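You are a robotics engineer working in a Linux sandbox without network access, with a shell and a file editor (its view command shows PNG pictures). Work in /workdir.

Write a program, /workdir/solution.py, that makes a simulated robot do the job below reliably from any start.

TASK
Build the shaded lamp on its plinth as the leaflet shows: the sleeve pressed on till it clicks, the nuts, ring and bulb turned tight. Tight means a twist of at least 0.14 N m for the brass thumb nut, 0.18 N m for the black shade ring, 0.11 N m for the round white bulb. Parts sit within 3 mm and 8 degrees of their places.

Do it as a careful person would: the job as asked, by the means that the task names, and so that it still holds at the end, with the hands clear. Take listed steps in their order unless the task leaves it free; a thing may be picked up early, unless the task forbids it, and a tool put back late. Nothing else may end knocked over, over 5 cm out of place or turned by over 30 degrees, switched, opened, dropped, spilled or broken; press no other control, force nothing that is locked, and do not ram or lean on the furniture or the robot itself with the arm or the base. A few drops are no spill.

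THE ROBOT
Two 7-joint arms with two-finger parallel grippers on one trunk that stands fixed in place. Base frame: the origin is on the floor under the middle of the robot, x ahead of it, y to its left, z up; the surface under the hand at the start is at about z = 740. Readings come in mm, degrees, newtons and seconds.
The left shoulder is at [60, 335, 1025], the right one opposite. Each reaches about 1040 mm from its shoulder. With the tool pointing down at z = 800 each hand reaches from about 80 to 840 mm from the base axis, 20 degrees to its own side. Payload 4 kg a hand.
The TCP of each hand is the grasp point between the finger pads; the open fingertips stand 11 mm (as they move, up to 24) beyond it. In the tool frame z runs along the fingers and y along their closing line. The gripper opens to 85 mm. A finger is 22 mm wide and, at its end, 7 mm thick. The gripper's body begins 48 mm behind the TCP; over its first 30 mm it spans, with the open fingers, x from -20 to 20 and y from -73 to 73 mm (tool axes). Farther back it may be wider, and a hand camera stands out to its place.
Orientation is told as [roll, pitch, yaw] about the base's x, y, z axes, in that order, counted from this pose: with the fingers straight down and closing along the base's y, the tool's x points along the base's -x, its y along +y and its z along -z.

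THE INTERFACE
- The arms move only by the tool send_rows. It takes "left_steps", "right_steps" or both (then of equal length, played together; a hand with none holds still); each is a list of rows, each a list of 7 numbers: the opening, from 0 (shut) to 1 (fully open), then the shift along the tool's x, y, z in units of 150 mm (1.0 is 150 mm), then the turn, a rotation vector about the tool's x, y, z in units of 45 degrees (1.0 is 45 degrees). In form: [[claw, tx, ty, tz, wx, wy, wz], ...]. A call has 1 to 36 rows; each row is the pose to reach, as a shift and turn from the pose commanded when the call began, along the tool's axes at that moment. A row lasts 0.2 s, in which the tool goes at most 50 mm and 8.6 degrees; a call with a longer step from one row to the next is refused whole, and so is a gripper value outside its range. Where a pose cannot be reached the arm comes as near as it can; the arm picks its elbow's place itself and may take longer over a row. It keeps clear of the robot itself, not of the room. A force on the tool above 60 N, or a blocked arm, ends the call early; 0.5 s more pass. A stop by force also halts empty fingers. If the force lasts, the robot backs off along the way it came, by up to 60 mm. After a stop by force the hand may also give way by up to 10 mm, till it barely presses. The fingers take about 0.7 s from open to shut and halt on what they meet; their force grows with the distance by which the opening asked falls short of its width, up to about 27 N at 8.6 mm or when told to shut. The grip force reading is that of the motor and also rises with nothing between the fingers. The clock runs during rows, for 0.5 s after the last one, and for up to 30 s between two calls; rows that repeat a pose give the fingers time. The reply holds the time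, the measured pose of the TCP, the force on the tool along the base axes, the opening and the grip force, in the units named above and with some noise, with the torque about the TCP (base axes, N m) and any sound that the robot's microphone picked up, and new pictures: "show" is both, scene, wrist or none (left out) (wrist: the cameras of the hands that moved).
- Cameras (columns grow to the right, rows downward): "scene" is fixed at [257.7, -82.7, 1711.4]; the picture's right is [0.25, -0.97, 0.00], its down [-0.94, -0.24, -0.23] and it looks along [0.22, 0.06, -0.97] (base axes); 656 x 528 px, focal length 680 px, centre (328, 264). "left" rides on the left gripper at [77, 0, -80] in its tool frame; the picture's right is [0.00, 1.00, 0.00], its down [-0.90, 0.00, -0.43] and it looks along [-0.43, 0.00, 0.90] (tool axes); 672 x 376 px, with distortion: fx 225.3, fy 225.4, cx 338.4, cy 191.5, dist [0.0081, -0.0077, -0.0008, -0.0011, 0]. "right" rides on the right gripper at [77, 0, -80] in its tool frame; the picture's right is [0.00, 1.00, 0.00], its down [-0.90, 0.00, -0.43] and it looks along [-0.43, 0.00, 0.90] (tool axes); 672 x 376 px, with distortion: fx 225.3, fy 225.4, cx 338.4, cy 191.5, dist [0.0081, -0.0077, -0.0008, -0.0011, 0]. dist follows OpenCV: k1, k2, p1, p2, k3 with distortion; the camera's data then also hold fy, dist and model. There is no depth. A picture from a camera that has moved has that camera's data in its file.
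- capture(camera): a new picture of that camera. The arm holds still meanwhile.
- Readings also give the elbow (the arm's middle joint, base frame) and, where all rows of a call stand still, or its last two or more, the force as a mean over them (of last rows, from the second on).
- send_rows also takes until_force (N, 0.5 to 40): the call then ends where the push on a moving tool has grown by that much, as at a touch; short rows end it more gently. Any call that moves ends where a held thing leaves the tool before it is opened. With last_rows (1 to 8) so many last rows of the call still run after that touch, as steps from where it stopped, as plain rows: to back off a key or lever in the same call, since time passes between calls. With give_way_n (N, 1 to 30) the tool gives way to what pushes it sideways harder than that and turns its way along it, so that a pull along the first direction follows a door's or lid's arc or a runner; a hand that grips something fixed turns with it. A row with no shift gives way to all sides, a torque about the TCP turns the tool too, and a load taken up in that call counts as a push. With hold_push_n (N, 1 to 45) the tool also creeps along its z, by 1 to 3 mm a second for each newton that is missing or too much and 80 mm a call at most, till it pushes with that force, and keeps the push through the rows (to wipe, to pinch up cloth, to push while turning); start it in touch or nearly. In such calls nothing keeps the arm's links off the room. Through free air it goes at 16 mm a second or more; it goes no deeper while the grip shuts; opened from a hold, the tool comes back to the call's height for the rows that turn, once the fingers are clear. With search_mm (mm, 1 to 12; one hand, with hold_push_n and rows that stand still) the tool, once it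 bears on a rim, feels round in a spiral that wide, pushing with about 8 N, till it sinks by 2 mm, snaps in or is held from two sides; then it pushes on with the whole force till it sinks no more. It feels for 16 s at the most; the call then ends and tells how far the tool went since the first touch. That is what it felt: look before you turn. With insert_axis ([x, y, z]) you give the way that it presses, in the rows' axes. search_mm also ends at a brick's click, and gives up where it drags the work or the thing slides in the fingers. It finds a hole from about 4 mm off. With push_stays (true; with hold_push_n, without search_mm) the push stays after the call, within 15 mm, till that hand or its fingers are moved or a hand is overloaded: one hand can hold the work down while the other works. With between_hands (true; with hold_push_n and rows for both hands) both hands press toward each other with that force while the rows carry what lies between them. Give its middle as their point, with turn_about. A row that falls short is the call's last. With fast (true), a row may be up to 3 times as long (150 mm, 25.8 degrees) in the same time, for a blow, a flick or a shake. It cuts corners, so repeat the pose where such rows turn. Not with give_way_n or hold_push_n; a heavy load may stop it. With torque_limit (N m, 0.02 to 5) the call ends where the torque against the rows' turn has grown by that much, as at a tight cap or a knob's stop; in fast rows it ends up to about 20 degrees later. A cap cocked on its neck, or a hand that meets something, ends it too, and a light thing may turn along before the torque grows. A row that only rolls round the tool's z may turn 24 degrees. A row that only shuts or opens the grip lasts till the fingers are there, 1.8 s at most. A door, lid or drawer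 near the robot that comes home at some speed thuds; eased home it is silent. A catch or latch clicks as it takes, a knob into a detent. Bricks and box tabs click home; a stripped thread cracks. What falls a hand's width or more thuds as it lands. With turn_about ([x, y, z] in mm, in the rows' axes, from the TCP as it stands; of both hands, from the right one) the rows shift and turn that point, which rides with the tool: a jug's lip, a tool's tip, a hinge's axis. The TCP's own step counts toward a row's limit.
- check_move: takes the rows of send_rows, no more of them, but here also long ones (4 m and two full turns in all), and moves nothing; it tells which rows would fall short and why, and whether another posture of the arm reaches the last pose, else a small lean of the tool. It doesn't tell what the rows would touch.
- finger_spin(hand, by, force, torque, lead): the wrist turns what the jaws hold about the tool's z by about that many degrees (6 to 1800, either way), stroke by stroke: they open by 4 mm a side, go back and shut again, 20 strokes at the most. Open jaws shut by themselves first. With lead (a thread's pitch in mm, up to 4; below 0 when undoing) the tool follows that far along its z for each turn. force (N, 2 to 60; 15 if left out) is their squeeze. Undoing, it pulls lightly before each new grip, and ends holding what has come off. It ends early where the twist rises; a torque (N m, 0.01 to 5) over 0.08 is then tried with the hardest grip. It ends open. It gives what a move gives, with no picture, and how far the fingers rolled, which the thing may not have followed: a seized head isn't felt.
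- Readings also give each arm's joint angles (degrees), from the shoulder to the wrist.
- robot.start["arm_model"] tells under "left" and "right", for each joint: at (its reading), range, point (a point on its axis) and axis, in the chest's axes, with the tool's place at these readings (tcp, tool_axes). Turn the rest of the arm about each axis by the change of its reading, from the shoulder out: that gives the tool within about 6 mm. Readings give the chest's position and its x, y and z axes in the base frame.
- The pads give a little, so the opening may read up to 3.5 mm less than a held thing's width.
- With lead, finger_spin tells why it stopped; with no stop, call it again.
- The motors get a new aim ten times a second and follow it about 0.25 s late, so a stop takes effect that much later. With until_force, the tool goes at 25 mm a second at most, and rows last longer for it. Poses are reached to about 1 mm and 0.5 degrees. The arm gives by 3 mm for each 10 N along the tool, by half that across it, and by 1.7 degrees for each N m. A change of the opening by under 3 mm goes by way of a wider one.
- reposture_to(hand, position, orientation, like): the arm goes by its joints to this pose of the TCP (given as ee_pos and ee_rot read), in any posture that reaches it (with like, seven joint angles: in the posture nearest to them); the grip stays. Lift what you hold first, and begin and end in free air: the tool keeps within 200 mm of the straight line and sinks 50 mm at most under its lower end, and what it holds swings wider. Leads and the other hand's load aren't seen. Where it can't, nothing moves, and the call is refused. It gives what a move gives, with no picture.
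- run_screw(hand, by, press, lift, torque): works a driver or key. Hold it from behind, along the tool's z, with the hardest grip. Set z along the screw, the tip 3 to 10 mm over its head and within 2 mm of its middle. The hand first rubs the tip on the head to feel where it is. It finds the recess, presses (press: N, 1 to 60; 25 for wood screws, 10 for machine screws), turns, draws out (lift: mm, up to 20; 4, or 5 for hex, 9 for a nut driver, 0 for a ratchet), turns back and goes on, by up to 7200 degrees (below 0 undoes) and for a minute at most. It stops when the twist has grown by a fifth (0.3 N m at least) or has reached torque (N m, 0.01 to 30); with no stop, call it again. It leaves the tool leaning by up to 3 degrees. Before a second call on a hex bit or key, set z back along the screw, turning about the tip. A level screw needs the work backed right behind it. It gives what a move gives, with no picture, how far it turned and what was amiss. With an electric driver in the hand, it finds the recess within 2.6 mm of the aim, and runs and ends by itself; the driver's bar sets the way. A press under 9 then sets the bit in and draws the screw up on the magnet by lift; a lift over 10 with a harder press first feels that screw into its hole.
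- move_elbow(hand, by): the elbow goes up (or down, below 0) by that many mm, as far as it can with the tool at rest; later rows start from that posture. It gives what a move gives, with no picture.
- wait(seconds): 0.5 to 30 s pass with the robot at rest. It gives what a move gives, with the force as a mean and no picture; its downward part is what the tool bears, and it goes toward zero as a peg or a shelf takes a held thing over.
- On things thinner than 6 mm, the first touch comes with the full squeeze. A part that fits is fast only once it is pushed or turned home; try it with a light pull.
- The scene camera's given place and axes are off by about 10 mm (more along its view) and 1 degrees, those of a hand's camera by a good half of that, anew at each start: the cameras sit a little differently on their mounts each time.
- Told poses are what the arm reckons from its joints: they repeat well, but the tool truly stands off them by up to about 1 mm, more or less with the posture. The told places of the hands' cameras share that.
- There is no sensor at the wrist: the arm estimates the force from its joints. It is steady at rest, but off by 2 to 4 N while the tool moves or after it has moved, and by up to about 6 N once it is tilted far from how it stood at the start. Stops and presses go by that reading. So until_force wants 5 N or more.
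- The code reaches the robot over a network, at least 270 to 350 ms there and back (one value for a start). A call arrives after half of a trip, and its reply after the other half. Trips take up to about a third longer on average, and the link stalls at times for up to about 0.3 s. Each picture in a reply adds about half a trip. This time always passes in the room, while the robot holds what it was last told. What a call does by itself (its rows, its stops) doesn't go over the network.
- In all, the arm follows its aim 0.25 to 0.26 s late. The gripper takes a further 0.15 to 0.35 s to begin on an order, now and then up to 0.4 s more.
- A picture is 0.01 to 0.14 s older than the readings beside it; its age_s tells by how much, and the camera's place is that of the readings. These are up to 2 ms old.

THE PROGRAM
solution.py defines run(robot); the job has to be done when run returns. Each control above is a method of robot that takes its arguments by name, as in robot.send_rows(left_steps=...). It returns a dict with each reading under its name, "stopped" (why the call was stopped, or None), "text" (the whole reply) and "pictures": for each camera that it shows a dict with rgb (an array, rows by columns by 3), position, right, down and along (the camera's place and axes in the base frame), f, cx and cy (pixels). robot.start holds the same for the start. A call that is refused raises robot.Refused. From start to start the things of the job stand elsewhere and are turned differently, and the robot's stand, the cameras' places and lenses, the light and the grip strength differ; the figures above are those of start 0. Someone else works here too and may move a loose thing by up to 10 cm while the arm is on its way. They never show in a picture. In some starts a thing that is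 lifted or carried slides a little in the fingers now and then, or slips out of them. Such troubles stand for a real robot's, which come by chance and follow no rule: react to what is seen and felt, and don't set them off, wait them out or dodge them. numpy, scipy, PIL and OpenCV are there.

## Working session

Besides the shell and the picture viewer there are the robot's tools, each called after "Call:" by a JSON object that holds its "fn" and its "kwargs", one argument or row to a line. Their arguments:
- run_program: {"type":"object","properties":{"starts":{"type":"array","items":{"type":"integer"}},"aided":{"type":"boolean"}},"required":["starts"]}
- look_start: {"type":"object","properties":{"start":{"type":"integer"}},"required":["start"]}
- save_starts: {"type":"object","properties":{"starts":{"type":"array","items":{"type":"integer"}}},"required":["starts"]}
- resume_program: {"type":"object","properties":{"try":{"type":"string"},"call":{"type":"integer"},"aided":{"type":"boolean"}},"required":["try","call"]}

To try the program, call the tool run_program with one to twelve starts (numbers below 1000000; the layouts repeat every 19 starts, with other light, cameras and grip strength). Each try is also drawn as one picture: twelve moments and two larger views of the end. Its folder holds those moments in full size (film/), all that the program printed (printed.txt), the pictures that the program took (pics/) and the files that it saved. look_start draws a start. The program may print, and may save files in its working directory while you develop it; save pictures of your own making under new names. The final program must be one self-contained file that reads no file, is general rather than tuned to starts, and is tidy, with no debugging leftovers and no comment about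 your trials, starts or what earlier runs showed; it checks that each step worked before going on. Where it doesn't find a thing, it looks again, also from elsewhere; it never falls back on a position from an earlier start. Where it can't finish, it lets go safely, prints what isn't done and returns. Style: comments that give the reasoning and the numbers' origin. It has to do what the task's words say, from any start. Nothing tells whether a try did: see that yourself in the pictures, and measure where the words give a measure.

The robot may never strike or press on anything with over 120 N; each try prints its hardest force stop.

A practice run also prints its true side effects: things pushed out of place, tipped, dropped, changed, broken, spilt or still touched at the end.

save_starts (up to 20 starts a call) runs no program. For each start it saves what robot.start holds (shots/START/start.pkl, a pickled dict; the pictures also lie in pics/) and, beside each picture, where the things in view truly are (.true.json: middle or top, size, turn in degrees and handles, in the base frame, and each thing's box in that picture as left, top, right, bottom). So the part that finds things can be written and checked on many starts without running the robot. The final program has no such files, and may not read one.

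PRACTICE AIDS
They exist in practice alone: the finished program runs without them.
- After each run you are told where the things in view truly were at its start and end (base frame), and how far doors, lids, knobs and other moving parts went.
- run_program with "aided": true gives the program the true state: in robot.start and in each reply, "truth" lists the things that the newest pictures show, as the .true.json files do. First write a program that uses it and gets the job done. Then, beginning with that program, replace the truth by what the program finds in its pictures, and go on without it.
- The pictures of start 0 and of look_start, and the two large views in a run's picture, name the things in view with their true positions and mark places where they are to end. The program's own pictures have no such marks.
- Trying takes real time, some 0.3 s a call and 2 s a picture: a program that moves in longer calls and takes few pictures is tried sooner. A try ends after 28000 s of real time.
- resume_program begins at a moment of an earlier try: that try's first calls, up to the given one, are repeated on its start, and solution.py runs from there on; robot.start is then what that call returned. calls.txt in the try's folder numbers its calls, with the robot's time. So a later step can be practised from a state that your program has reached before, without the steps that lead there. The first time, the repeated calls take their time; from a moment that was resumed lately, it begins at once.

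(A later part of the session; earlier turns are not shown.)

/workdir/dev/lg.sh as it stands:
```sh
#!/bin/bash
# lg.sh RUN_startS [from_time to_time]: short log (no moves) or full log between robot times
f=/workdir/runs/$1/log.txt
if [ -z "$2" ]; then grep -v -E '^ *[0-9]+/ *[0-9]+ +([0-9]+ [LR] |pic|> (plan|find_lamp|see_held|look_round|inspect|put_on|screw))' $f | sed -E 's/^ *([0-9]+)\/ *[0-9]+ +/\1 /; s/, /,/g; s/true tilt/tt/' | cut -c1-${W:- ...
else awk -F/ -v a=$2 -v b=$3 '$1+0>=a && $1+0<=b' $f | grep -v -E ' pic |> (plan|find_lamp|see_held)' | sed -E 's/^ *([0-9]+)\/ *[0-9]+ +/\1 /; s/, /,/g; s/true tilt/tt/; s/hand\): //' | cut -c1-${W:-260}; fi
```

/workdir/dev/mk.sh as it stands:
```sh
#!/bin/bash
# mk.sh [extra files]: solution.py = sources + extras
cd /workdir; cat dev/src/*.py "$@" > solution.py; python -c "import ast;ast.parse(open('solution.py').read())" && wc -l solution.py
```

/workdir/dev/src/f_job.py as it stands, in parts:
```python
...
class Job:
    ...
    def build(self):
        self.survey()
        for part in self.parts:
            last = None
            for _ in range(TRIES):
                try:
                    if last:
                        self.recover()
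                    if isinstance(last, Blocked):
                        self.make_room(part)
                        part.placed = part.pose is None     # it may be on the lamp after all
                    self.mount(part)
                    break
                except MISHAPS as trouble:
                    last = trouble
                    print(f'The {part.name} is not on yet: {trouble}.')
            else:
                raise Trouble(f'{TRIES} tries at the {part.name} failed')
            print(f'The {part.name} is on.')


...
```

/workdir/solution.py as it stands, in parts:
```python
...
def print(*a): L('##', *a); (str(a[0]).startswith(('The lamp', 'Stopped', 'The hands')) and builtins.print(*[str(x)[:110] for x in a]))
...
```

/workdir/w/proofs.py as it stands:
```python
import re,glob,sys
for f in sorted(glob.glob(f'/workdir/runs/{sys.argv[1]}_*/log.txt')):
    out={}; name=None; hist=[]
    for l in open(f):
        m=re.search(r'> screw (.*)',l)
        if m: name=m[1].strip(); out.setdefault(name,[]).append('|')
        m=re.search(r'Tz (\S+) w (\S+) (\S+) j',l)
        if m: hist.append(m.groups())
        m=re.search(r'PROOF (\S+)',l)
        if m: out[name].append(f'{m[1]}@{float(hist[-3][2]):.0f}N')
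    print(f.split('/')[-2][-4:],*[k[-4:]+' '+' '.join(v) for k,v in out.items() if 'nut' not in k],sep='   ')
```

Call:
{"fn": "run_program", "kwargs": {
  "starts": [244,264,249,250,256,259,255,260,257,252,254,262],
  "aided": true
}}

```text
start 244: the program ran to its end; ended at 1081 s after 554 calls; force stops 0; side effects: none; picture: runs/051_start244/film.png
truly, at the start (base frame, mm): porcelain lamp holder middle [507.0, 197.0, 759.0], turned 103.0 degrees; contact insert middle [389.0, 251.0, 761.0], turned 153.0 degrees; enamel lamp shade middle [525.0, -185.0, 763.0], turned -90.0 degrees; brass thumb nut middle [341.0, 117.0, 748.0], turned 42.0 degrees; brass thumb nut middle [615.0, 274.0, 746.0], turned 77.0 degrees; black holder sleeve middle [372.0, 1.0, 772.0], turned -144.0 degrees; black shade ring middle [379.0, -124.0, 758.0], turned 52.0 degrees; round white bulb middle [407.0, -205.0, 791.0], turned -90.0 degrees; orange pin keeper middle [485.0, -313.0, 758.0], turned -90.0 degrees; flat mains blade middle [495.0, -371.0, 766.0], turned -90.0 degrees; flat mains blade middle [495.0, -409.0, 766.0], turned -90.0 degrees; green circuit board middle [415.0, -375.0, 766.0], turned -90.0 degrees; lamp plinth middle [525.0, 10.0, 769.0], turned -90.0 degrees; shaded lamp work board middle [475.0, 10.0, 757.0], turned -90.0 degrees; shaded lamp leaflet middle [722.0, 6.0, 873.0], turned -92.0 degrees; night light back shell middle [491.0, -505.0, 783.0], turned -90.0 degrees
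truly, at the end (base frame, mm): porcelain lamp holder middle [526.0, 10.0, 781.0], turned 89.0 degrees; contact insert middle [526.0, 10.0, 789.0], turned 167.0 degrees; enamel lamp shade middle [526.0, 11.0, 816.0], turned -75.0 degrees; brass thumb nut middle [526.0, 56.0, 786.0], turned -82.0 degrees; brass thumb nut middle [524.0, -36.0, 786.0], turned -17.0 degrees; black holder sleeve middle [526.0, 10.0, 808.0], turned -116.0 degrees; black shade ring middle [526.0, 10.0, 813.0], turned 31.0 degrees; round white bulb middle [526.0, 10.0, 838.0], turned 89.0 degrees; green circuit board middle [415.0, -375.0, 766.0], turned -90.0 degrees; night light back shell middle [491.0, -505.0, 783.0], turned -90.0 degrees; flat mains blade middle [495.0, -409.0, 766.0], turned -90.0 degrees; black panda ear middle [374.0, -555.0, 763.0], turned -90.0 degrees; flat mains blade middle [495.0, -371.0, 766.0], turned -90.0 degrees; night light work board middle [450.0, -505.0, 759.0], turned -90.0 degrees; panda eye middle [428.0, -585.0, 761.0], turned -90.0 degrees; orange pin keeper middle [485.0, -313.0, 758.0], turned -90.0 degrees
The lamp is built.

start 264: the program ran to its end; ended at 1175 s after 563 calls; force stops 0; side effects: none; picture: runs/051_start264/film.png
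truly, at the start (base frame, mm): porcelain lamp holder middle [474.0, 138.0, 759.0], turned 86.0 degrees; contact insert middle [409.0, 218.0, 761.0], turned 149.0 degrees; enamel lamp shade middle [436.0, -217.0, 763.0], turned -81.0 degrees; brass thumb nut middle [241.0, 22.0, 750.0], turned 83.0 degrees; brass thumb nut middle [241.0, 200.0, 748.0], turned 37.0 degrees; black holder sleeve middle [231.0, 121.0, 765.0], turned 86.0 degrees; black shade ring middle [243.0, -139.0, 755.0], turned 68.0 degrees; round white bulb middle [235.0, -254.0, 779.0], turned -125.0 degrees; orange pin keeper middle [385.0, -363.0, 758.0], turned -90.0 degrees; shaded lamp leaflet middle [644.0, -20.0, 873.0], turned -93.0 degrees; lamp plinth middle [425.0, -40.0, 769.0], turned -90.0 degrees; flat mains blade middle [395.0, -421.0, 766.0], turned -90.0 degrees; shaded lamp work board middle [375.0, -40.0, 757.0], turned -90.0 degrees; flat mains blade middle [395.0, -459.0, 766.0], turned -90.0 degrees; green circuit board middle [315.0, -425.0, 766.0], turned -90.0 degrees; night light leaflet middle [604.0, -555.0, 873.0], turned -90.0 degrees
truly, at the end (base frame, mm): porcelain lamp holder middle [425.0, -40.0, 781.0], turned 88.0 degrees; enamel lamp shade middle [426.0, -39.0, 816.0], turned -106.0 degrees; black holder sleeve middle [425.0, -40.0, 808.0], turned -37.0 degrees; black shade ring middle [425.0, -40.0, 813.0], turned 42.0 degrees; round white bulb middle [425.0, -40.0, 838.0], turned 85.0 degrees; flat mains blade middle [395.0, -421.0, 766.0], turned -90.0 degrees; flat mains blade middle [395.0, -459.0, 766.0], turned -90.0 degrees; night light back shell middle [391.0, -555.0, 783.0], turned -90.0 degrees; green circuit board middle [315.0, -425.0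, 766.0], turned -90.0 degrees; orange pin keeper middle [385.0, -363.0, 758.0], turned -90.0 degrees; night light work board middle [350.0, -555.0, 759.0], turned -90.0 degrees; night light leaflet middle [604.0, -555.0, 873.0], turned -90.0 degrees; black panda ear middle [274.0, -605.0, 763.0], turned -90.0 degrees; panda eye middle [328.0, -635.0, 761.0], turned -90.0 degrees; black panda ear middle [274.0, -665.0, 763.0], turned -90.0 degrees
truly, parts that move: door lever turns from 0 (shut) to 40 (open) degrees: -0 at the start, -0 to -0 on the way, -0 at the end
The lamp is built.

start 249: the program ran to its end; ended at 1185 s after 577 calls; force stops 0; side effects: none; picture: runs/051_start249/film.png
truly, at the start (base frame, mm): porcelain lamp holder middle [250.0, -93.0, 758.0], turned -111.0 degrees; contact insert middle [334.0, 138.0, 761.0], turned -99.0 degrees; enamel lamp shade middle [425.0, -285.0, 763.0], turned -90.0 degrees; brass thumb nut middle [332.0, -43.0, 758.0], turned 118.0 degrees; brass thumb nut middle [439.0, 87.0, 758.0], turned -35.0 degrees; black holder sleeve middle [300.0, 55.0, 772.0], turned -100.0 degrees; black shade ring middle [285.0, -208.0, 758.0], turned 57.0 degrees; round white bulb middle [307.0, -305.0, 791.0], turned -90.0 degrees; lamp plinth middle [425.0, -90.0, 769.0], turned -90.0 degrees; shaded lamp work board middle [375.0, -90.0, 757.0], turned -90.0 degrees; flat mains blade middle [395.0, -471.0, 766.0], turned -90.0 degrees; flat mains blade middle [395.0, -509.0, 766.0], turned -90.0 degrees; orange pin keeper middle [385.0, -413.0, 758.0], turned -90.0 degrees; night light leaflet middle [604.0, -605.0, 873.0], turned -90.0 degrees; green circuit board middle [315.0, -475.0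, 766.0], turned -90.0 degrees; night light back shell middle [391.0, -605.0, 783.0], turned -90.0 degrees
truly, at the end (base frame, mm): porcelain lamp holder middle [426.0, -89.0, 781.0], turned -91.0 degrees; enamel lamp shade middle [425.0, -89.0, 816.0], turned -58.0 degrees; brass thumb nut middle [426.0, -44.0, 786.0], turned 36.0 degrees; black holder sleeve middle [426.0, -89.0, 808.0], turned -131.0 degrees; black shade ring middle [426.0, -89.0, 813.0], turned 67.0 degrees; round white bulb middle [426.0, -89.0, 838.0], turned 103.0 degrees; flat mains blade middle [395.0, -471.0, 766.0], turned -90.0 degrees; flat mains blade middle [395.0, -509.0, 766.0], turned -90.0 degrees; orange pin keeper middle [385.0, -413.0, 758.0], turned -90.0 degrees; green circuit board middle [315.0, -475.0, 766.0], turned -90.0 degrees; night light back shell middle [391.0, -605.0, 783.0], turned -90.0 degrees; night light work board middle [350.0, -605.0, 759.0], turned -90.0 degrees; night light leaflet middle [604.0, -605.0, 873.0], turned -90.0 degrees; black panda ear middle [274.0, -655.0, 763.0], turned -90.0 degrees; panda eye middle [328.0, -685.0, 761.0], turned -90.0 degrees; black panda ear middle [274.0, -715.0, 763.0], turned -90.0 degrees
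The lamp is built.

start 250: the program ran to its end; ended at 1099 s after 570 calls; force stops 0; side effects: none; picture: runs/051_start250/film.png
truly, at the start (base frame, mm): porcelain lamp holder middle [581.0, 285.0, 759.0], turned 101.0 degrees; contact insert middle [401.0, 164.0, 761.0], turned 92.0 degrees; enamel lamp shade middle [525.0, -135.0, 763.0], turned -90.0 degrees; brass thumb nut middle [527.0, 159.0, 758.0], turned 38.0 degrees; brass thumb nut middle [410.0, 283.0, 758.0], turned -142.0 degrees; black holder sleeve middle [332.0, 197.0, 766.0], turned 155.0 degrees; black shade ring middle [378.0, 19.0, 758.0], turned -21.0 degrees; round white bulb middle [382.0, 103.0, 791.0], turned -1.0 degrees; lamp plinth middle [525.0, 60.0, 769.0], turned -90.0 degrees; shaded lamp work board middle [475.0, 60.0, 757.0], turned -90.0 degrees; orange pin keeper middle [485.0, -263.0, 758.0], turned -90.0 degrees; shaded lamp leaflet middle [748.0, 29.0, 873.0], turned -91.0 degrees; flat mains blade middle [495.0, -321.0, 766.0], turned -90.0 degrees; green circuit board middle [415.0, -325.0, 766.0], turned -90.0 degrees; flat mains blade middle [495.0, -359.0, 766.0], turned -90.0 degrees
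truly, at the end (base frame, mm): porcelain lamp holder middle [525.0, 60.0, 781.0], turned 89.0 degrees; contact insert middle [525.0, 60.0, 789.0], turned 91.0 degrees; enamel lamp shade middle [525.0, 60.0, 816.0], turned -47.0 degrees; brass thumb nut middle [526.0, 106.0, 786.0], turned -7.0 degrees; brass thumb nut middle [524.0, 14.0, 786.0], turned 173.0 degrees; black holder sleeve middle [525.0, 60.0, 808.0], turned 96.0 degrees; black shade ring middle [525.0, 60.0, 813.0], turned -43.0 degrees; round white bulb middle [525.0, 60.0, 838.0], turned 163.0 degrees; black panda ear middle [374.0, -505.0, 763.0], turned -90.0 degrees; night light back shell middle [491.0, -455.0, 783.0], turned -90.0 degrees; panda eye middle [428.0, -535.0, 761.0], turned -90.0 degrees; black panda ear middle [374.0, -565.0, 763.0], turned -90.0 degrees; night light work board middle [450.0, -455.0, 759.0], turned -90.0 degrees; flat mains blade middle [495.0, -359.0, 766.0], turned -90.0 degrees; green circuit board middle [415.0, -325.0, 766.0], turned -90.0 degrees; flat mains blade middle [495.0, -321.0, 766.0], turned -90.0 degrees
The lamp is built.

start 256: the program ran to its end; ended at 979 s after 512 calls; force stops 0; side effects: none; picture: runs/051_start256/film.png
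truly, at the start (base frame, mm): porcelain lamp holder middle [616.0, 168.0, 759.0], turned -122.0 degrees; contact insert middle [407.0, 56.0, 761.0], turned 141.0 degrees; enamel lamp shade middle [575.0, -185.0, 763.0], turned -90.0 degrees; brass thumb nut middle [491.0, 275.0, 758.0], turned 146.0 degrees; brass thumb nut middle [477.0, 212.0, 758.0], turned -50.0 degrees; black holder sleeve middle [385.0, 268.0, 766.0], turned 151.0 degrees; black shade ring middle [459.0, -128.0, 758.0], turned -134.0 degrees; round white bulb middle [457.0, -205.0, 791.0], turned -90.0 degrees; orange pin keeper middle [535.0, -313.0, 758.0], turned -90.0 degrees; lamp plinth middle [575.0, 10.0, 769.0], turned -90.0 degrees; shaded lamp work board middle [525.0, 10.0, 757.0], turned -90.0 degrees; green circuit board middle [465.0, -375.0, 766.0], turned -90.0 degrees; flat mains blade middle [545.0, -371.0, 766.0], turned -90.0 degrees; flat mains blade middle [545.0, -409.0, 766.0], turned -90.0 degrees; shaded lamp leaflet middle [803.0, 45.0, 873.0], turned -89.0 degrees
truly, at the end (base frame, mm): porcelain lamp holder middle [575.0, 10.0, 781.0], turned -91.0 degrees; contact insert middle [575.0, 11.0, 789.0], turned -174.0 degrees; enamel lamp shade middle [575.0, 10.0, 816.0], turned -62.0 degrees; brass thumb nut middle [576.0, 56.0, 786.0], turned 87.0 degrees; brass thumb nut middle [574.0, -36.0, 786.0], turned -81.0 degrees; black holder sleeve middle [575.0, 10.0, 808.0], turned 107.0 degrees; black shade ring middle [575.0, 10.0, 813.0], turned -158.0 degrees; round white bulb middle [575.0, 10.0, 838.0], turned 89.0 degrees; green circuit board middle [465.0, -375.0, 766.0], turned -90.0 degrees; black panda ear middle [424.0, -555.0, 763.0], turned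 -90.0 degrees; night light back shell middle [541.0, -505.0, 783.0], turned -90.0 degrees; flat mains blade middle [545.0, -409.0, 766.0], turned -90.0 degrees; flat mains blade middle [545.0, -371.0, 766.0], turned -90.0 degrees; night light work board middle [500.0, -505.0, 759.0], turned -90.0 degrees; panda eye middle [478.0, -585.0, 761.0], turned -90.0 degrees; black panda ear middle [424.0, -615.0, 763.0], turned -90.0 degrees
The lamp is built.

start 259: the program ran to its end; ended at 1258 s after 637 calls; force stops 0; side effects: none; picture: runs/051_start259/film.png
truly, at the start (base frame, mm): porcelain lamp holder middle [432.0, 262.0, 759.0], turned -95.0 degrees; contact insert middle [279.0, 79.0, 761.0], turned -58.0 degrees; enamel lamp shade middle [425.0, -108.0, 763.0], turned -15.0 degrees; brass thumb nut middle [292.0, 307.0, 758.0], turned -117.0 degrees; brass thumb nut middle [230.0, -13.0, 746.0], turned -172.0 degrees; black holder sleeve middle [233.0, 260.0, 766.0], turned -90.0 degrees; black shade ring middle [310.0, -55.0, 758.0], turned -90.0 degrees; round white bulb middle [235.0, -155.0, 779.0], turned 89.0 degrees; orange pin keeper middle [385.0, -263.0, 758.0], turned -90.0 degrees; flat mains blade middle [395.0, -321.0, 766.0], turned -90.0 degrees; lamp plinth middle [425.0, 60.0, 769.0], turned -90.0 degrees; flat mains blade middle [395.0, -359.0, 766.0], turned -90.0 degrees; shaded lamp work board middle [375.0, 60.0, 757.0], turned -90.0 degrees; green circuit board middle [315.0, -325.0, 766.0], turned -90.0 degrees; shaded lamp leaflet middle [646.0, 39.0, 873.0], turned -95.0 degrees; night light back shell middle [391.0, -455.0, 783.0], turned -90.0 degrees
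truly, at the end (base frame, mm): porcelain lamp holder middle [425.0, 60.0, 781.0], turned -91.0 degrees; enamel lamp shade middle [424.0, 60.0, 816.0], turned 13.0 degrees; black holder sleeve middle [425.0, 60.0, 808.0], turned -136.0 degrees; black shade ring middle [425.0, 60.0, 813.0], turned -109.0 degrees; round white bulb middle [425.0, 60.0, 838.0], turned -63.0 degrees; night light back shell middle [391.0, -455.0, 783.0], turned -90.0 degrees; flat mains blade middle [395.0, -359.0, 766.0], turned -90.0 degrees; flat mains blade middle [395.0, -321.0, 766.0], turned -90.0 degrees; night light work board middle [350.0, -455.0, 759.0], turned -90.0 degrees; panda eye middle [328.0, -535.0, 761.0], turned -90.0 degrees; black panda ear middle [274.0, -505.0, 763.0], turned -90.0 degrees; night light leaflet middle [604.0, -455.0, 873.0], turned -90.0 degrees; green circuit board middle [315.0, -325.0, 766.0], turned -90.0 degrees; black panda ear middle [274.0, -565.0, 763.0], turned -90.0 degrees; orange pin keeper middle [385.0, -263.0, 758.0], turned -90.0 degrees
The lamp is built.

start 255: the program ran to its end; ended at 998 s after 513 calls; force stops 0; side effects: none; picture: runs/051_start255/film.png
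truly, at the start (base frame, mm): porcelain lamp holder middle [554.0, 115.0, 759.0], turned 72.0 degrees; contact insert middle [340.0, 229.0, 754.0], turned -95.0 degrees; enamel lamp shade middle [543.0, -196.0, 763.0], turned 92.0 degrees; brass thumb nut middle [333.0, 173.0, 746.0], turned 60.0 degrees; brass thumb nut middle [388.0, 116.0, 758.0], turned 32.0 degrees; black holder sleeve middle [378.0, 39.0, 772.0], turned -68.0 degrees; black shade ring middle [342.0, -288.0, 754.0], turned 178.0 degrees; round white bulb middle [418.0, -53.0, 791.0], turned 85.0 degrees; orange pin keeper middle [485.0, -363.0, 758.0], turned -90.0 degrees; flat mains blade middle [495.0, -421.0, 766.0], turned -90.0 degrees; green circuit board middle [415.0, -425.0, 766.0], turned -90.0 degrees; flat mains blade middle [495.0, -459.0, 766.0], turned -90.0 degrees; lamp plinth middle [525.0, -40.0, 769.0], turned -90.0 degrees; shaded lamp work board middle [475.0, -40.0, 757.0], turned -90.0 degrees; night light back shell middle [491.0, -555.0, 783.0], turned -90.0 degrees; shaded lamp leaflet middle [728.0, -18.0, 873.0], turned -89.0 degrees
truly, at the end (base frame, mm): porcelain lamp holder middle [526.0, -40.0, 781.0], turned 89.0 degrees; enamel lamp shade middle [526.0, -40.0, 816.0], turned 135.0 degrees; brass thumb nut middle [524.0, -86.0, 786.0], turned -25.0 degrees; black holder sleeve middle [526.0, -40.0, 808.0], turned -99.0 degrees; black shade ring middle [526.0, -40.0, 813.0], turned -128.0 degrees; round white bulb middle [526.0, -40.0, 838.0], turned -81.0 degrees; green circuit board middle [415.0, -425.0, 766.0], turned -90.0 degrees; flat mains blade middle [495.0, -421.0, 766.0], turned -90.0 degrees; flat mains blade middle [495.0, -459.0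, 766.0], turned -90.0 degrees; night light back shell middle [491.0, -555.0, 783.0], turned -90.0 degrees; orange pin keeper middle [485.0, -363.0, 758.0], turned -90.0 degrees; black panda ear middle [374.0, -605.0, 763.0], turned -90.0 degrees; night light work board middle [450.0, -555.0, 759.0], turned -90.0 degrees; panda eye middle [428.0, -635.0, 761.0], turned -90.0 degrees; black panda ear middle [374.0, -665.0, 763.0], turned -90.0 degrees; night light leaflet middle [704.0, -555.0, 873.0], turned -90.0 degrees
The lamp is built.

start 260: the program ran to its end; ended at 1052 s after 541 calls; force stops 0; side effects: none; picture: runs/051_start260/film.png
truly, at the start (base frame, mm): porcelain lamp holder middle [586.0, 281.0, 759.0], turned 92.0 degrees; contact insert middle [382.0, 125.0, 761.0], turned -13.0 degrees; enamel lamp shade middle [544.0, -146.0, 763.0], turned 14.0 degrees; brass thumb nut middle [463.0, -37.0, 758.0], turned -7.0 degrees; brass thumb nut middle [341.0, 243.0, 750.0], turned -140.0 degrees; black holder sleeve middle [413.0, 199.0, 772.0], turned 176.0 degrees; black shade ring middle [349.0, -97.0, 758.0], turned 60.0 degrees; round white bulb middle [384.0, 25.0, 791.0], turned -130.0 degrees; orange pin keeper middle [485.0, -263.0, 758.0], turned -90.0 degrees; lamp plinth middle [525.0, 60.0, 769.0], turned -90.0 degrees; flat mains blade middle [495.0, -321.0, 766.0], turned -90.0 degrees; green circuit board middle [415.0, -325.0, 766.0], turned -90.0 degrees; shaded lamp work board middle [475.0, 60.0, 757.0], turned -90.0 degrees; flat mains blade middle [495.0, -359.0, 766.0], turned -90.0 degrees; shaded lamp leaflet middle [743.0, 47.0, 873.0], turned -87.0 degrees; night light back shell middle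 [491.0, -455.0, 783.0], turned -90.0 degrees
truly, at the end (base frame, mm): porcelain lamp holder middle [525.0, 60.0, 781.0], turned 89.0 degrees; enamel lamp shade middle [524.0, 61.0, 816.0], turned 56.0 degrees; black holder sleeve middle [525.0, 60.0, 808.0], turned 160.0 degrees; black shade ring middle [525.0, 60.0, 813.0], turned 125.0 degrees; round white bulb middle [525.0, 60.0, 838.0], turned 78.0 degrees; black panda ear middle [374.0, -505.0, 763.0], turned -90.0 degrees; night light back shell middle [491.0, -455.0, 783.0], turned -90.0 degrees; panda eye middle [428.0, -535.0, 761.0], turned -90.0 degrees; night light work board middle [450.0, -455.0, 759.0], turned -90.0 degrees; black panda ear middle [374.0, -565.0, 763.0], turned -90.0 degrees; flat mains blade middle [495.0, -359.0, 766.0], turned -90.0 degrees; green circuit board middle [415.0, -325.0, 766.0], turned -90.0 degrees; flat mains blade middle [495.0, -321.0, 766.0], turned -90.0 degrees; orange pin keeper middle [485.0, -263.0, 758.0], turned -90.0 degrees; night light leaflet middle [704.0, -455.0, 873.0], turned -90.0 degrees
The lamp is built.

start 257: the program ran to its end; ended at 1427 s after 749 calls; force stops 0; side effects: none; picture: runs/051_start257/film.png
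truly, at the start (base frame, mm): porcelain lamp holder middle [499.0, 209.0, 759.0], turned -45.0 degrees; contact insert middle [392.0, 89.0, 761.0], turned -118.0 degrees; enamel lamp shade middle [750.0, -78.0, 763.0], turned -45.0 degrees; brass thumb nut middle [489.0, 124.0, 758.0], turned 41.0 degrees; brass thumb nut middle [578.0, -164.0, 750.0], turned -92.0 degrees; black holder sleeve middle [488.0, 25.0, 772.0], turned -30.0 degrees; black shade ring middle [571.0, -67.0, 758.0], turned -66.0 degrees; round white bulb middle [619.0, -217.0, 779.0], turned 108.0 degrees; lamp plinth middle [612.0, 60.0, 769.0], turned -45.0 degrees; shaded lamp leaflet middle [769.0, 226.0, 873.0], turned -43.0 degrees; shaded lamp work board middle [576.0, 25.0, 757.0], turned -45.0 degrees; green circuit board middle [806.0, -290.0, 766.0], turned -45.0 degrees; orange pin keeper middle [812.0, -197.0, 758.0], turned -45.0 degrees
truly, at the end (base frame, mm): porcelain lamp holder middle [611.0, 60.0, 781.0], turned -46.0 degrees; enamel lamp shade middle [611.0, 61.0, 816.0], turned 114.0 degrees; brass thumb nut middle [643.0, 27.0, 786.0], turned 21.0 degrees; black holder sleeve middle [611.0, 60.0, 808.0], turned 55.0 degrees; black shade ring middle [611.0, 60.0, 813.0], turned 72.0 degrees; round white bulb middle [611.0, 60.0, 838.0], turned 43.0 degrees; door middle [369.0, 864.0, 999.0], turned to 0.0 degrees (shut 0.0, open 100.0)
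truly, parts that move: door turns from 0 (shut) to 100 (open) degrees: 0 at the start, 0 to 0 on the way, 0 at the end
The lamp is built.

start 252: the program ran to its end; ended at 1172 s after 602 calls; force stops 0; side effects: none; picture: runs/051_start252/film.png
truly, at the start (base frame, mm): porcelain lamp holder middle [550.0, 145.0, 759.0], turned -90.0 degrees; contact insert middle [331.0, -11.0, 749.0], turned -27.0 degrees; enamel lamp shade middle [525.0, -235.0, 763.0], turned -90.0 degrees; brass thumb nut middle [610.0, 71.0, 750.0], turned 85.0 degrees; brass thumb nut middle [437.0, -48.0, 758.0], turned 51.0 degrees; black holder sleeve middle [404.0, 210.0, 772.0], turned -166.0 degrees; black shade ring middle [480.0, 73.0, 758.0], turned 95.0 degrees; round white bulb middle [334.0, -152.0, 779.0], turned -42.0 degrees; lamp plinth middle [525.0, -40.0, 769.0], turned -90.0 degrees; shaded lamp work board middle [475.0, -40.0, 757.0], turned -90.0 degrees; orange pin keeper middle [485.0, -363.0, 758.0], turned -90.0 degrees; flat mains blade middle [495.0, -421.0, 766.0], turned -90.0 degrees; shaded lamp leaflet middle [753.0, -65.0, 873.0], turned -92.0 degrees; green circuit board middle [415.0, -425.0, 766.0], turned -90.0 degrees; flat mains blade middle [495.0, -459.0, 766.0], turned -90.0 degrees
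truly, at the end (base frame, mm): porcelain lamp holder middle [525.0, -40.0, 781.0], turned -91.0 degrees; contact insert middle [526.0, -40.0, 789.0], turned -89.0 degrees; enamel lamp shade middle [525.0, -39.0, 816.0], turned -62.0 degrees; brass thumb nut middle [526.0, 6.0, 786.0], turned 98.0 degrees; brass thumb nut middle [524.0, -86.0, 786.0], turned 66.0 degrees; black holder sleeve middle [525.0, -40.0, 808.0], turned 178.0 degrees; black shade ring middle [525.0, -40.0, 813.0], turned 68.0 degrees; round white bulb middle [525.0, -40.0, 838.0], turned 107.0 degrees; green circuit board middle [415.0, -425.0, 766.0], turned -90.0 degrees; flat mains blade middle [495.0, -421.0, 766.0], turned -90.0 degrees; flat mains blade middle [495.0, -459.0, 766.0], turned -90.0 degrees; night light back shell middle [491.0, -555.0, 783.0], turned -90.0 degrees; orange pin keeper middle [485.0, -363.0, 758.0], turned -90.0 degrees; black panda ear middle [374.0, -605.0, 763.0], turned -90.0 degrees; night light work board middle [450.0, -555.0, 759.0], turned -90.0 degrees; panda eye middle [428.0, -635.0, 761.0], turned -90.0 degrees
The lamp is built.

start 254: the program ran to its end; ended at 1207 s after 644 calls; force stops 0; side effects: none; picture: runs/051_start254/film.png
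truly, at the start (base frame, mm): porcelain lamp holder middle [513.0, 171.0, 759.0], turned 0.0 degrees; contact insert middle [334.0, 148.0, 749.0], turned -77.0 degrees; enamel lamp shade middle [546.0, -156.0, 763.0], turned -176.0 degrees; brass thumb nut middle [366.0, 279.0, 758.0], turned 17.0 degrees; brass thumb nut middle [607.0, 117.0, 750.0], turned -135.0 degrees; black holder sleeve middle [386.0, 211.0, 772.0], turned -169.0 degrees; black shade ring middle [361.0, -120.0, 758.0], turned 176.0 degrees; round white bulb middle [403.0, 30.0, 791.0], turned -51.0 degrees; lamp plinth middle [525.0, 60.0, 769.0], turned -90.0 degrees; shaded lamp work board middle [475.0, 60.0, 757.0], turned -90.0 degrees; orange pin keeper middle [485.0, -263.0, 758.0], turned -90.0 degrees; flat mains blade middle [495.0, -321.0, 766.0], turned -90.0 degrees; green circuit board middle [415.0, -325.0, 766.0], turned -90.0 degrees; flat mains blade middle [495.0, -359.0, 766.0], turned -90.0 degrees; shaded lamp leaflet middle [739.0, -4.0, 873.0], turned -93.0 degrees; night light back shell middle [491.0, -455.0, 783.0], turned -90.0 degrees
truly, at the end (base frame, mm): porcelain lamp holder middle [525.0, 60.0, 781.0], turned 89.0 degrees; enamel lamp shade middle [525.0, 60.0, 816.0], turned 57.0 degrees; black holder sleeve middle [525.0, 60.0, 808.0], turned 19.0 degrees; black shade ring middle [525.0, 60.0, 813.0], turned -17.0 degrees; round white bulb middle [525.0, 60.0, 838.0], turned -43.0 degrees; black panda ear middle [374.0, -505.0, 763.0], turned -90.0 degrees; night light back shell middle [491.0, -455.0, 783.0], turned -90.0 degrees; panda eye middle [428.0, -535.0, 761.0], turned -90.0 degrees; night light work board middle [450.0, -455.0, 759.0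], turned -90.0 degrees; black panda ear middle [374.0, -565.0, 763.0], turned -90.0 degrees; flat mains blade middle [495.0, -359.0, 766.0], turned -90.0 degrees; green circuit board middle [415.0, -325.0, 766.0], turned -90.0 degrees; flat mains blade middle [495.0, -321.0, 766.0], turned -90.0 degrees; orange pin keeper middle [485.0, -263.0, 758.0], turned -90.0 degrees; night light leaflet middle [704.0, -455.0, 873.0], turned -90.0 degrees
The lamp is built.

start 262: the program ran to its end; ended at 1031 s after 544 calls; force stops 0; side effects: none; picture: runs/051_start262/film.png
truly, at the start (base frame, mm): porcelain lamp holder middle [403.0, 134.0, 759.0], turned -42.0 degrees; contact insert middle [341.0, 225.0, 761.0], turned 71.0 degrees; enamel lamp shade middle [425.0, -235.0, 763.0], turned -90.0 degrees; brass thumb nut middle [276.0, 72.0, 758.0], turned 83.0 degrees; brass thumb nut middle [237.0, 19.0, 746.0], turned 130.0 degrees; black holder sleeve middle [285.0, -56.0, 772.0], turned 84.0 degrees; black shade ring middle [262.0, -163.0, 758.0], turned -64.0 degrees; round white bulb middle [275.0, -295.0, 791.0], turned -177.0 degrees; lamp plinth middle [425.0, -40.0, 769.0], turned -90.0 degrees; shaded lamp work board middle [375.0, -40.0, 757.0], turned -90.0 degrees; shaded lamp leaflet middle [637.0, -91.0, 873.0], turned -93.0 degrees; orange pin keeper middle [385.0, -363.0, 758.0], turned -90.0 degrees; flat mains blade middle [395.0, -421.0, 766.0], turned -90.0 degrees; flat mains blade middle [395.0, -459.0, 766.0], turned -90.0 degrees; green circuit board middle [315.0, -425.0, 766.0], turned -90.0 degrees; night light leaflet middle [604.0, -555.0, 873.0], turned -90.0 degrees
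truly, at the end (base frame, mm): enamel lamp shade middle [424.0, -39.0, 816.0], turned -47.0 degrees; black holder sleeve middle [425.0, -39.0, 808.0], turned 52.0 degrees; black shade ring middle [425.0, -39.0, 813.0], turned -42.0 degrees; round white bulb middle [425.0, -39.0, 838.0], turned 17.0 degrees; flat mains blade middle [395.0, -459.0, 766.0], turned -90.0 degrees; flat mains blade middle [395.0, -421.0, 766.0], turned -90.0 degrees; night light back shell middle [391.0, -555.0, 783.0], turned -90.0 degrees; green circuit board middle [315.0, -425.0, 766.0], turned -90.0 degrees; orange pin keeper middle [385.0, -363.0, 758.0], turned -90.0 degrees; night light work board middle [350.0, -555.0, 759.0], turned -90.0 degrees; night light leaflet middle [604.0, -555.0, 873.0], turned -90.0 degrees; black panda ear middle [274.0, -605.0, 763.0], turned -90.0 degrees; panda eye middle [328.0, -635.0, 761.0], turned -90.0 degrees; black panda ear middle [274.0, -665.0, 763.0], turned -90.0 degrees
The lamp is built.
```

```bash
cd /workdir; cp -r dev/src w/src_051; for f in runs/051_*/log.txt; do echo "$(basename $(dirname $f)): $(grep -E 'not on yet' $f | sed -E 's/^ *([0-9]+)\/ *[0-9]+ +## The/\1/; s/is not on yet//' | cut -c1-80 | tr '\n' '|')"; done; grep -h -E "thud|REFUSED|Traceback" runs/051_*/log.txt | cut -c1-200; python3 w/proofs.py 051; python3 w/slips.py | grep ^051 | sed 's/array//'
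```

```text
051_start244: 657 sleeve : stopped in row 10 (left hand): the held thing left the tool; the co|
051_start249: 131 holder : stopped in row 8 (left hand): the held thing left the tool; the com|225 thumb nut : stopped in row 8 (right hand): the held thing left the tool; the|794 shade : the fingers closed to 0.0 mm on the shade.|
051_start250: 410 thumb nut : stopped in row 7 (left hand): the held thing left the tool; the |
051_start252: 108 holder : stopped in row 13 (left hand): the held thing left the tool; the co|
051_start254: 357 thumb nut : the fingers closed to 16.4 mm on the thumb nut.|1042 bulb : the sleeve's catch let go.|
051_start255: 
051_start256: 
051_start257: 990 bulb : the sleeve's catch let go.|1108 bulb : the sleeve's catch let go.|1234 bulb : the sleeve's catch let go.|
051_start259: 197 thumb nut : the thumb nut is not on its seat.|
051_start260: 
051_start262: 
051_start264: 
t244   ring | 0.19@9N 0.31@13N   bulb | 0.02@9N 0.19@9N
t249   ring | 0.19@12N 0.26@14N   bulb | 0.17@10N
t250   ring | 0.0@7N 0.21@10N 0.31@14N   bulb | 0.13@6N 0.31@10N
t252   ring | 0.26@9N   bulb | 0.19@7N 0.32@10N
t254   ring | -0.02@8N 0.3@10N   bulb | | -0.03@9N 0.14@9N 0.26@12N
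t255   ring | 0.16@7N 0.33@11N   bulb | 0.28@11N
t256   ring | 0.23@8N 0.3@10N   bulb | 0.16@7N 0.27@10N
t257   ring | 0.13@15N 0.01@9N 0.31@9N   bulb | | | | -0.01@11N 0.14@8N 0.25@11N
t259   ring | 0.24@12N   bulb | 0.18@9N
t260   ring | -0.08@8N 0.36@9N   bulb | 0.18@8N 0.09@8N 0.24@10N
t262   ring | 0.21@13N 0.19@8N 0.26@13N   bulb | 0.13@10N 0.17@11N
t264   ring | -0.08@8N 0.1@14N 0.17@8N 0.42@14N   bulb | 0.16@9N
051_start244 sleeve uv [-12. -44.] z 848.0 -> (([-61., -25.,  32.]), 0, 'd 52') 
051_start249 holder uv [-73.  -1.] z 800.0 -> (([-123.,   -3.,   19.]), 14, 'd 50') 
051_start249 thumb nut uv [-13. -27.] z 835.0 -> (([-31.,  16.,  18.]), 0, 'd 47') 
051_start250 thumb nut uv [60. 54.] z 832.0 -> (([50., 97., 18.]), 0, 'd 44') 
051_start252 holder uv [62. 38.] z 824.0 -> (([ 66., 114.,  31.]), 12, 'd 76') 
```

```bash
cd /workdir; grep -n -B3 "pop" runs/051_start257/log.txt runs/051_start254/log.txt | cut -c1-220 | sed 's/runs.051_start//'; grep -E "find_axis \[" runs/051_start257/log.txt runs/051_start254/log.txt | cut -c1-220
```

```text
257/log.txt-689- 963/1969  < find_axis [611.62  60.11] was [611.0, 60.2, 808.5] z 808.1 share 0.41 [611.6, 60.1, 847.3] tilt 0 | err [-0.4, 0.1, 0.3] true tilt 0
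257/log.txt-690- 970/1973    504 L 24  [610.9, 59.9, 873.7] [0.2, 0.0, -50.8] F [0.9, -1.2, -0.2] Tz -0.01 w 52.7 0.0 j [76, -133]  
257/log.txt-691- 970/1974    505 L 1  [610.9, 59.8, 873.8] [0.2, 0.0, -51.0] F [1.4, -2.2, 0.2] Tz 0.01 w 52.7 0.0 j [76, -133]  
257/log.txt:692: 973/1978    506 L 1  [611.3, 60.2, 872.4] [0.1, 0.4, -51.0] F [2.1, 0.4, -1.6] Tz -0.12 w 44.9 2.5 j [77, -133] row 1 (left hand): the held thing left the tool; cmd is now the measured one 
--
257/log.txt-782-1086/2117    567 L 24  [610.7, 59.4, 873.7] [0.1, 0.2, -57.6] F [1.4, -0.5, 0.0] Tz -0.12 w 52.7 0.1 j [73, -132]  
257/log.txt-783-1087/2118    568 L 1  [610.9, 60.6, 873.6] [0.0, 0.2, -57.6] F [-0.1, 0.9, 0.5] Tz -0.16 w 52.7 0.1 j [73, -132]  
257/log.txt-784-1090/2123    569 L 1  [611.2, 60.4, 873.1] [0.2, 0.2, -57.6] F [1.4, -0.5, 1.5] Tz -0.07 w 44.9 6.7 j [73, -132]  
257/log.txt:785:1096/2137    570 L 25  [610.7, 59.6, 870.2] [0.2, 0.1, 2.3] F [-0.4, -0.1, -0.6] Tz 0.0 w 44.9 1.6 j [72, 135]  ['heard: pop']
--
257/log.txt-880-1211/2276    637 R 1  [610.9, 60.3, 873.2] [0.1, 0.1, 1.6] F [0.5, 2.0, 0.9] Tz -0.04 w 44.9 25.1 j [81, 150]  
257/log.txt-881-1212/2278    638 R 1  [611.0, 60.3, 872.0] [0.1, 0.1, 1.6] F [1.4, 2.7, -1.3] Tz -0.08 w 52.0 0.1 j [81, 150]  
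257/log.txt-882-1214/2279    639 R 1  [611.0, 60.3, 872.3] [0.1, 0.1, 1.6] F [1.7, 2.0, -1.0] Tz -0.11 w 44.9 0.9 j [81, 150]  
257/log.txt:883:1220/2292    640 R 25  [610.5, 60.8, 869.7] [0.2, 0.0, 61.5] F [1.5, 0.4, -1.3] Tz -0.03 w 44.9 1.6 j [89, -135]  ['heard: pop']
--
254/log.txt-730-1018/2098    536 R 1  [524.8, 60.1, 868.4] [-0.1, 0.0, 79.3] F [0.4, -0.8, -1.5] Tz 0.12 w 51.9 0.2 j [67, -135]  
254/log.txt-731-1024/2103    537 R 25  [526.1, 59.7, 868.3] [0.1, -0.2, 19.1] F [-0.8, -0.3, 1.0] Tz 0.13 w 51.9 0.0 j [77, 133]  
254/log.txt-732-1026/2105    538 R 1  [525.7, 60.0, 868.3] [0.1, -0.2, 18.9] F [-0.6, 0.1, 0.8] Tz 0.12 w 44.8 2.4 j [77, 133]  
254/log.txt:733:1031/2119    539 R 25  [524.6, 60.3, 865.9] [-0.1, 0.1, 78.9] F [-0.5, -0.3, 1.3] Tz 0.15 w 44.8 3.0 j [67, -135]  ['heard: pop']
runs/051_start257/log.txt: 188/ 472  < find_axis [643.98  27.75] was [643.5, 28.9, 785.0] z 785.5 share 0.67 [644.0, 27.7, 791.5] tilt 0 | err [-0.0, -0.3, 0.5] true tilt 0
runs/051_start257/log.txt: 445/1000  < find_axis [578.85  93.43] was [579.7, 92.0, 784.3] z 785.5 share 0.61 [578.9, 93.4, 791.5] tilt 0 | err [-1.1, 0.4, 0.5] true tilt 0
runs/051_start257/log.txt: 785/1735  < find_axis [611.77  59.97] was [612.6, 59.8, 814.9] z 814.8 share 0.44 [611.8, 60.0, 821.2] tilt 0 | err [-0.2, -0.0, 0.2] true tilt 0
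runs/051_start257/log.txt: 963/1969  < find_axis [611.62  60.11] was [611.0, 60.2, 808.5] z 808.1 share 0.41 [611.6, 60.1, 847.3] tilt 0 | err [-0.4, 0.1, 0.3] true tilt 0
runs/051_start257/log.txt:1027/2047  < find_axis [611.7   60.34] was [610.6, 59.7, 808.1] z 808.1 share 0.50 [611.7, 60.3, 847.4] tilt 0 | err [0.7, 0.3, 0.4] true tilt 0
runs/051_start257/log.txt:1079/2111  < find_axis [611.57  59.8 ] was [610.7, 59.1, 808.4] z 808.3 share 0.42 [611.6, 59.8, 847.5] tilt 0 | err [-0.4, -0.2, 0.5] true tilt 0
runs/051_start257/log.txt:1147/2196  < find_axis [609.28  60.03] was [609.9, 59.3, 806.8] z 807.3 share 0.44 [609.3, 60.0, 846.5] tilt 0 | err [-0.7, -0.0, 0.5] true tilt 0
runs/051_start257/log.txt:1199/2264  < find_axis [610.77  60.56] was [610.1, 60.3, 807.7] z 807.3 share 0.42 [610.8, 60.5, 846.6] tilt 0 | err [-1.2, 0.5, 0.6] true tilt 0
runs/051_start257/log.txt:1278/2354  < find_axis [610.11  60.93] was [609.1, 61.2, 804.9] z 806.0 share 0.43 [610.1, 60.9, 845.3] tilt 0 | err [-0.9, -0.1, 0.3] true tilt 0
runs/051_start257/log.txt:1331/2419  < find_axis [610.36  60.55] was [609.7, 60.8, 805.4] z 806.1 share 0.40 [610.4, 60.5, 845.3] tilt 0 | err [-0.6, 0.5, 0.3] true tilt 0
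runs/051_start254/log.txt: 177/ 436  < find_axis [526.14  14.52] was [526.4, 15.8, 784.9] z 785.5 share 0.67 [526.1, 14.5, 791.5] tilt 0 | err [0.1, -0.5, 0.5] true tilt 0
runs/051_start254/log.txt: 507/1108  < find_axis [526.02 105.74] was [526.1, 105.1, 785.2] z 785.1 share 0.67 [526.0, 105.7, 791.1] tilt 0 | err [0.0, -0.3, 0.1] true tilt 0
runs/051_start254/log.txt: 836/1829  < find_axis [524.91  60.22] was [524.8, 61.5, 815.0] z 814.6 share 0.51 [524.9, 60.2, 821.0] tilt 0 | err [-0.1, 0.2, 0.0] true tilt 0
runs/051_start254/log.txt: 989/2049  < find_axis [524.95  60.25] was [525.2, 61.4, 808.7] z 808.4 share 0.46 [524.9, 60.2, 847.7] tilt 0 | err [-0.1, 0.2, 0.7] true tilt 0
runs/051_start254/log.txt:1092/2184  < find_axis [524.33  60.37] was [523.9, 59.7, 800.2] z 799.5 share 0.36 [524.3, 60.4, 838.8] tilt 0 | err [0.3, 1.4, -0.2] true tilt 0
runs/051_start254/log.txt:1141/2251  < find_axis [524.49  60.95] was [524.0, 60.8, 799.7] z 799.8 share 0.33 [524.5, 60.9, 839.0] tilt 0 | err [-0.5, 0.9, 0.0] true tilt 0
```

```bash
cd /workdir; W=200 dev/lg.sh 051_start259 135 260 | grep -v check | cut -c1-180 | head -90
```

```text
139 65 L 13  [379.4,438.9,1060.4] [-0.1,0.1,70.0] F [-0.4,-0.9,-0.6] Tz 0.02 w 60.5 0.2 j [76,130]  
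139 < plan right final True lean 0 grasp [0.0,0.0,29.0] open 40 picktilt 0 posture [24.3,73.2,-59.5,686.0] -> [425.4,15.4,780.0] tilt 0 posture [35.2,51.3,-41.5,514.8]
142 67 R 1  [380.6,-439.1,1059.5] [-0.2,-0.1,-69.8] F [1.0,-0.8,1.0] Tz 0.0 w 40.0 0.0 j [76,128]  
148 68 R 23  [228.9,291.0,836.7] [0.0,0.1,-75.0] F [1.7,0.1,-1.1] Tz 0.11 w 40.0 0.2 j [71,18]  
150 70 R 3  [316.1,314.2,862.4] [0.0,0.1,-75.0] F [1.4,-0.7,-1.2] Tz -0.06 w 40.0 0.0 j [85,30]  
153 72 R 2  [291.3,307.2,835.7] [0.0,0.1,-75.0] F [0.9,-1.2,-0.3] Tz 0.03 w 40.0 0.1 j [78,26]  
153 locate thumb nut (87,87) [291.7,306.6,758.0] tilt 0 | err [-0.3,-0.4,0.0] tt 0 1.3s
153 < plan right final True lean 0 grasp [0.0,0.0,29.0] open 40 picktilt 0 posture [24.3,73.1,-59.4,685.3] -> [425.4,15.4,780.0] tilt 0 posture [35.2,51.3,-41.5,514.8]
156 75 R 1  [291.3,307.3,835.9] [0.0,0.1,-75.0] F [0.9,-0.6,-0.2] Tz 0.01 w 40.0 0.0 j [78,26]  
161 76 R 14 f9 [292.6,307.3,782.3] [0.0,0.1,-75.1] F [2.2,-0.3,-0.1] Tz 0.04 w 40.0 0.1 j [72,24]  
161 off [0.9,0.7,1.3]
162 77 R 1  [292.4,307.2,781.8] [0.0,0.1,-75.0] F [1.7,0.4,-0.1] Tz 0.08 w 22.1 21.3 j [72,24]  
162 > put_on thumb nut
167 78 R 19  [362.7,-0.8,836.3] [0.0,0.1,-75.1] F [1.7,-1.2,-0.6] Tz -0.05 w 22.1 20.9 j [46,35]  
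170 80 R 5  [436.0,32.1,836.3] [-0.1,0.1,-75.1] F [0.7,-2.4,-0.1] Tz 0.06 w 22.1 20.8 j [55,41]  
171 82 R 1  [424.9,15.7,835.8] [0.1,0.1,-75.0] F [-0.2,-1.0,-0.4] Tz -0.05 w 22.1 21.0 j [52,41]  
171 < see_held moved [-0.9,-0.2,-0.1] 0.0deg shares [0.77,0.24,0.22,0.71] [425.1,14.4,811.7] tilt 0 | err [0.1,-1.6,-0.3] tt 1
171 < find_lamp plinth moved [-0.5,-1.1,-0.0] 0.08deg share 0.49 n 866 [424.9,59.4,769.5] tilt 0 | err [-0.1,-0.6,0.5] tt 0
173 84 R 1  [424.9,16.2,821.8] [0.1,0.1,-75.0] F [1.0,0.2,-0.2] Tz 0.04 w 22.1 20.7 j [51,40]  
175 85 R 5 f6 [425.0,16.2,816.6] [0.0,0.1,-75.0] F [0.6,-0.8,0.0] Tz 0.1 w 22.1 20.8 j [50,40] row 5 (right TOUCH; cmd now lies on the row's line,as far along as the tool got 
177 86 R 1  [425.6,16.0,821.6] [0.0,0.1,-75.1] F [0.4,0.2,0.0] Tz 0.02 w 22.1 20.3 j [51,40]  
177 off [0.6,-0.2,-1.5]
178 87 R 4  [434.9,32.7,834.6] [0.0,0.0,-75.0] F [1.9,-2.2,0.1] Tz 0.04 w 22.1 20.5 j [55,41]  
181 89 R 5  [361.6,-1.3,834.2] [0.0,0.1,-75.1] F [1.0,-0.3,-0.1] Tz -0.04 w 22.1 20.8 j [46,35]  
183 91 R 4  [424.3,16.0,834.4] [0.0,0.1,-75.1] F [0.4,0.1,0.5] Tz -0.03 w 22.1 21.0 j [52,41]  
183 < see_held moved [-0.0,-0.0,-0.1] 0.0deg shares [0.77,0.23,0.76,0.74] [424.4,14.6,810.3] tilt 0 | err [0.4,-1.4,-0.7] tt 1
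183 < find_lamp plinth moved [0.1,0.4,-0.0] 0.03deg share 0.48 n 869 [424.9,59.7,769.5] tilt 0 | err [-0.1,-0.3,0.5] tt 0
185 93 R 1  [426.1,16.7,820.1] [0.0,0.1,-75.0] F [1.0,-1.2,0.2] Tz 0.08 w 22.1 20.6 j [51,40]  
187 94 R 5 f6 [425.8,17.0,816.3] [0.0,0.1,-75.0] F [1.1,-0.9,-0.3] Tz 0.1 w 22.1 20.4 j [50,40] row 5 (right TOUCH; cmd now lies on the row's line,as far along as the tool got 
188 95 R 1  [425.9,17.0,816.3] [0.0,0.1,-75.1] F [1.5,-0.9,-0.5] Tz 0.08 w 29.9 0.2 j [50,40]  
190 96 R 3  [425.9,16.7,851.4] [0.1,0.1,-75.0] F [-0.2,-0.7,0.5] Tz -0.14 w 29.9 0.0 j [55,42]  
190 > inspect thumb nut
191 97 R 1  [425.8,17.0,851.2] [0.0,0.1,-75.0] F [0.1,-0.6,0.1] Tz -0.13 w 60.0 0.0 j [55,42]  
193 98 R 2  [487.8,31.3,847.1] [-0.1,0.1,-75.1] F [1.8,-0.8,1.2] Tz 0.02 w 60.0 0.1 j [61,47]  
195 100 R 4  [361.6,-2.4,846.7] [0.2,0.0,-75.0] F [1.4,0.3,0.1] Tz 0.0 w 60.0 0.1 j [47,36]  
197 102 R 2  [424.9,14.9,846.9] [-0.2,0.1,-75.1] F [1.4,-0.4,-0.2] Tz -0.06 w 60.0 0.0 j [54,42]  
197 < find_lamp plinth moved [-0.1,-0.2,0.0] 0.04deg share 0.49 n 917 [424.8,59.5,769.5] tilt 0 | err [-0.2,-0.5,0.5] tt 0
197 locate thumb nut (87,87) [419.8,22.8,790.6] tilt 89 | err [-0.2,-1.2,0.6] tt 90 1.0s
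197 < inspect left None shares [0.21,0.18,0.6] [419.8,22.8,790.6] tilt 89 | err [-0.2,-1.2,0.6] tt 90
197 ## The thumb nut is not on yet: the thumb nut is not on its seat.
197 > recover
197 > straighten
201 104 R 7  [423.9,15.3,1000.3] [0.0,0.1,-75.0] F [-0.7,0.2,-1.0] Tz -0.03 w 60.0 0.2 j [76,47]  
206 105 R reposture_to  [400.0,-260.0,1059.7] [0.0,8.0,-25.2] F [1.9,0.1,-0.3] Tz -0.02 w 60.0 0.0 j [83,139]  
206 === mount thumb nut at call 105
206 > pick_up thumb nut
206 < plan right final False lean 40 grasp [16.6,0.0,21.5] open 40 picktilt 49 posture [26.6,101.6,-36.4,643.0] -> [320.8,23.8,754.8] tilt 15 posture [107.8,43.7,-43.7,480.5]
222 107 R 1  [400.1,-259.9,1059.7] [0.0,8.0,-25.2] F [1.8,0.0,-0.2] Tz -0.06 w 40.0 0.2 j [83,139]  
225 108 R 11  [337.3,49.8,844.3] [0.5,-48.7,-67.5] F [1.8,0.6,0.3] Tz -0.16 w 40.0 0.0 j [93,34]  
227 110 R 4  [457.4,100.3,843.9] [-0.2,-48.5,-67.1] F [0.7,0.2,-0.6] Tz -0.1 w 40.0 0.2 j [108,52]  
229 112 R 2  [396.5,74.3,844.2] [0.2,-48.6,-67.0] F [3.3,0.8,0.0] Tz -0.34 w 40.0 0.1 j [98,41]  
229 off [-1.4,-0.5,0.3]
229 locate thumb nut (87,87) [419.8,23.8,791.9] tilt 88 | err [-0.2,-0.2,1.9] tt 90 1.5s
229 < plan right final False lean 30 grasp [17.4,0.0,22.2] open 40 picktilt 59 posture [9.9,106.3,-28.4,640.0] -> [320.8,23.8,753.6] tilt 15 posture [91.0,40.1,-38.4,465.0]
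248 115 R 3  [384.8,77.7,838.1] [26.6,-54.9,-90.7] F [2.3,0.9,0.0] Tz -0.34 w 40.0 0.0 j [100,27]  
251 116 R 14 f9 [409.2,36.5,809.2] [26.6,-54.9,-90.8] F [1.4,0.8,-1.0] Tz -0.1 w 40.0 0.0 j [90,24]  
253 117 R 1  [409.1,36.6,809.2] [26.6,-54.9,-90.8] F [0.9,1.3,-0.8] Tz -0.08 w 22.1 20.9 j [90,24]  
253 > set_down
257 118 R 15  [329.5,18.2,799.4] [0.0,15.0,-29.9] F [1.1,0.9,0.3] Tz 0.06 w 22.1 20.8 j [42,96]  
257 < see_held moved [-1.1,-0.3,2.6] 0.0deg shares [0.67,0.7,0.72,0.7] [318.7,24.1,776.4] tilt 15 | err [-0.3,-0.9,-1.6] tt 17
260 120 R 10 f7 [330.3,18.4,781.0] [0.0,14.9,-29.9] F [0.8,-0.6,0.0] Tz 0.01 w 22.1 20.7 j [40,96]  
```

```bash
cd /workdir; dev/mk.sh; python3 -m pyflakes solution.py 2>&1 | head; awk '{ if (length($0) > 130) c++ } END {print c " lines over 130"}' solution.py; awk 'length($0)>130 {print NR": "length($0)}' solution.py | tr '\n' ' '; python3 - <<'EOF'
import re,ast
s=open('/workdir/solution.py').read()
t=ast.parse(s)
names=[n.name for n in ast.walk(t) if isinstance(n,(ast.FunctionDef,ast.ClassDef))]+[x.id for n in t.body if isinstance(n,ast.Assign) for x in n.targets if isinstance(x,ast.Name)]
print([n for n in names if len(re.findall(r'\b'+n+r'\b',s))<2])
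attrs=set(re.findall(r'self\.(\w+)',s))
print([a for a in attrs if len(re.findall(r'\.'+a+r'\b',s))<2 and 'def '+a not in s])
print(re.findall(r'.*\b(?:trial|run \d|start \d|earlier|truth|aided|debug|TODO|open\().*',s))
EOF
```

```text
1773 solution.py
python3.13: No module named pyflakes
4 lines over 130
321: 131 699: 134 1272: 138 1558: 140 ['__matmul__']
['FORE', 'turns']
[]
```

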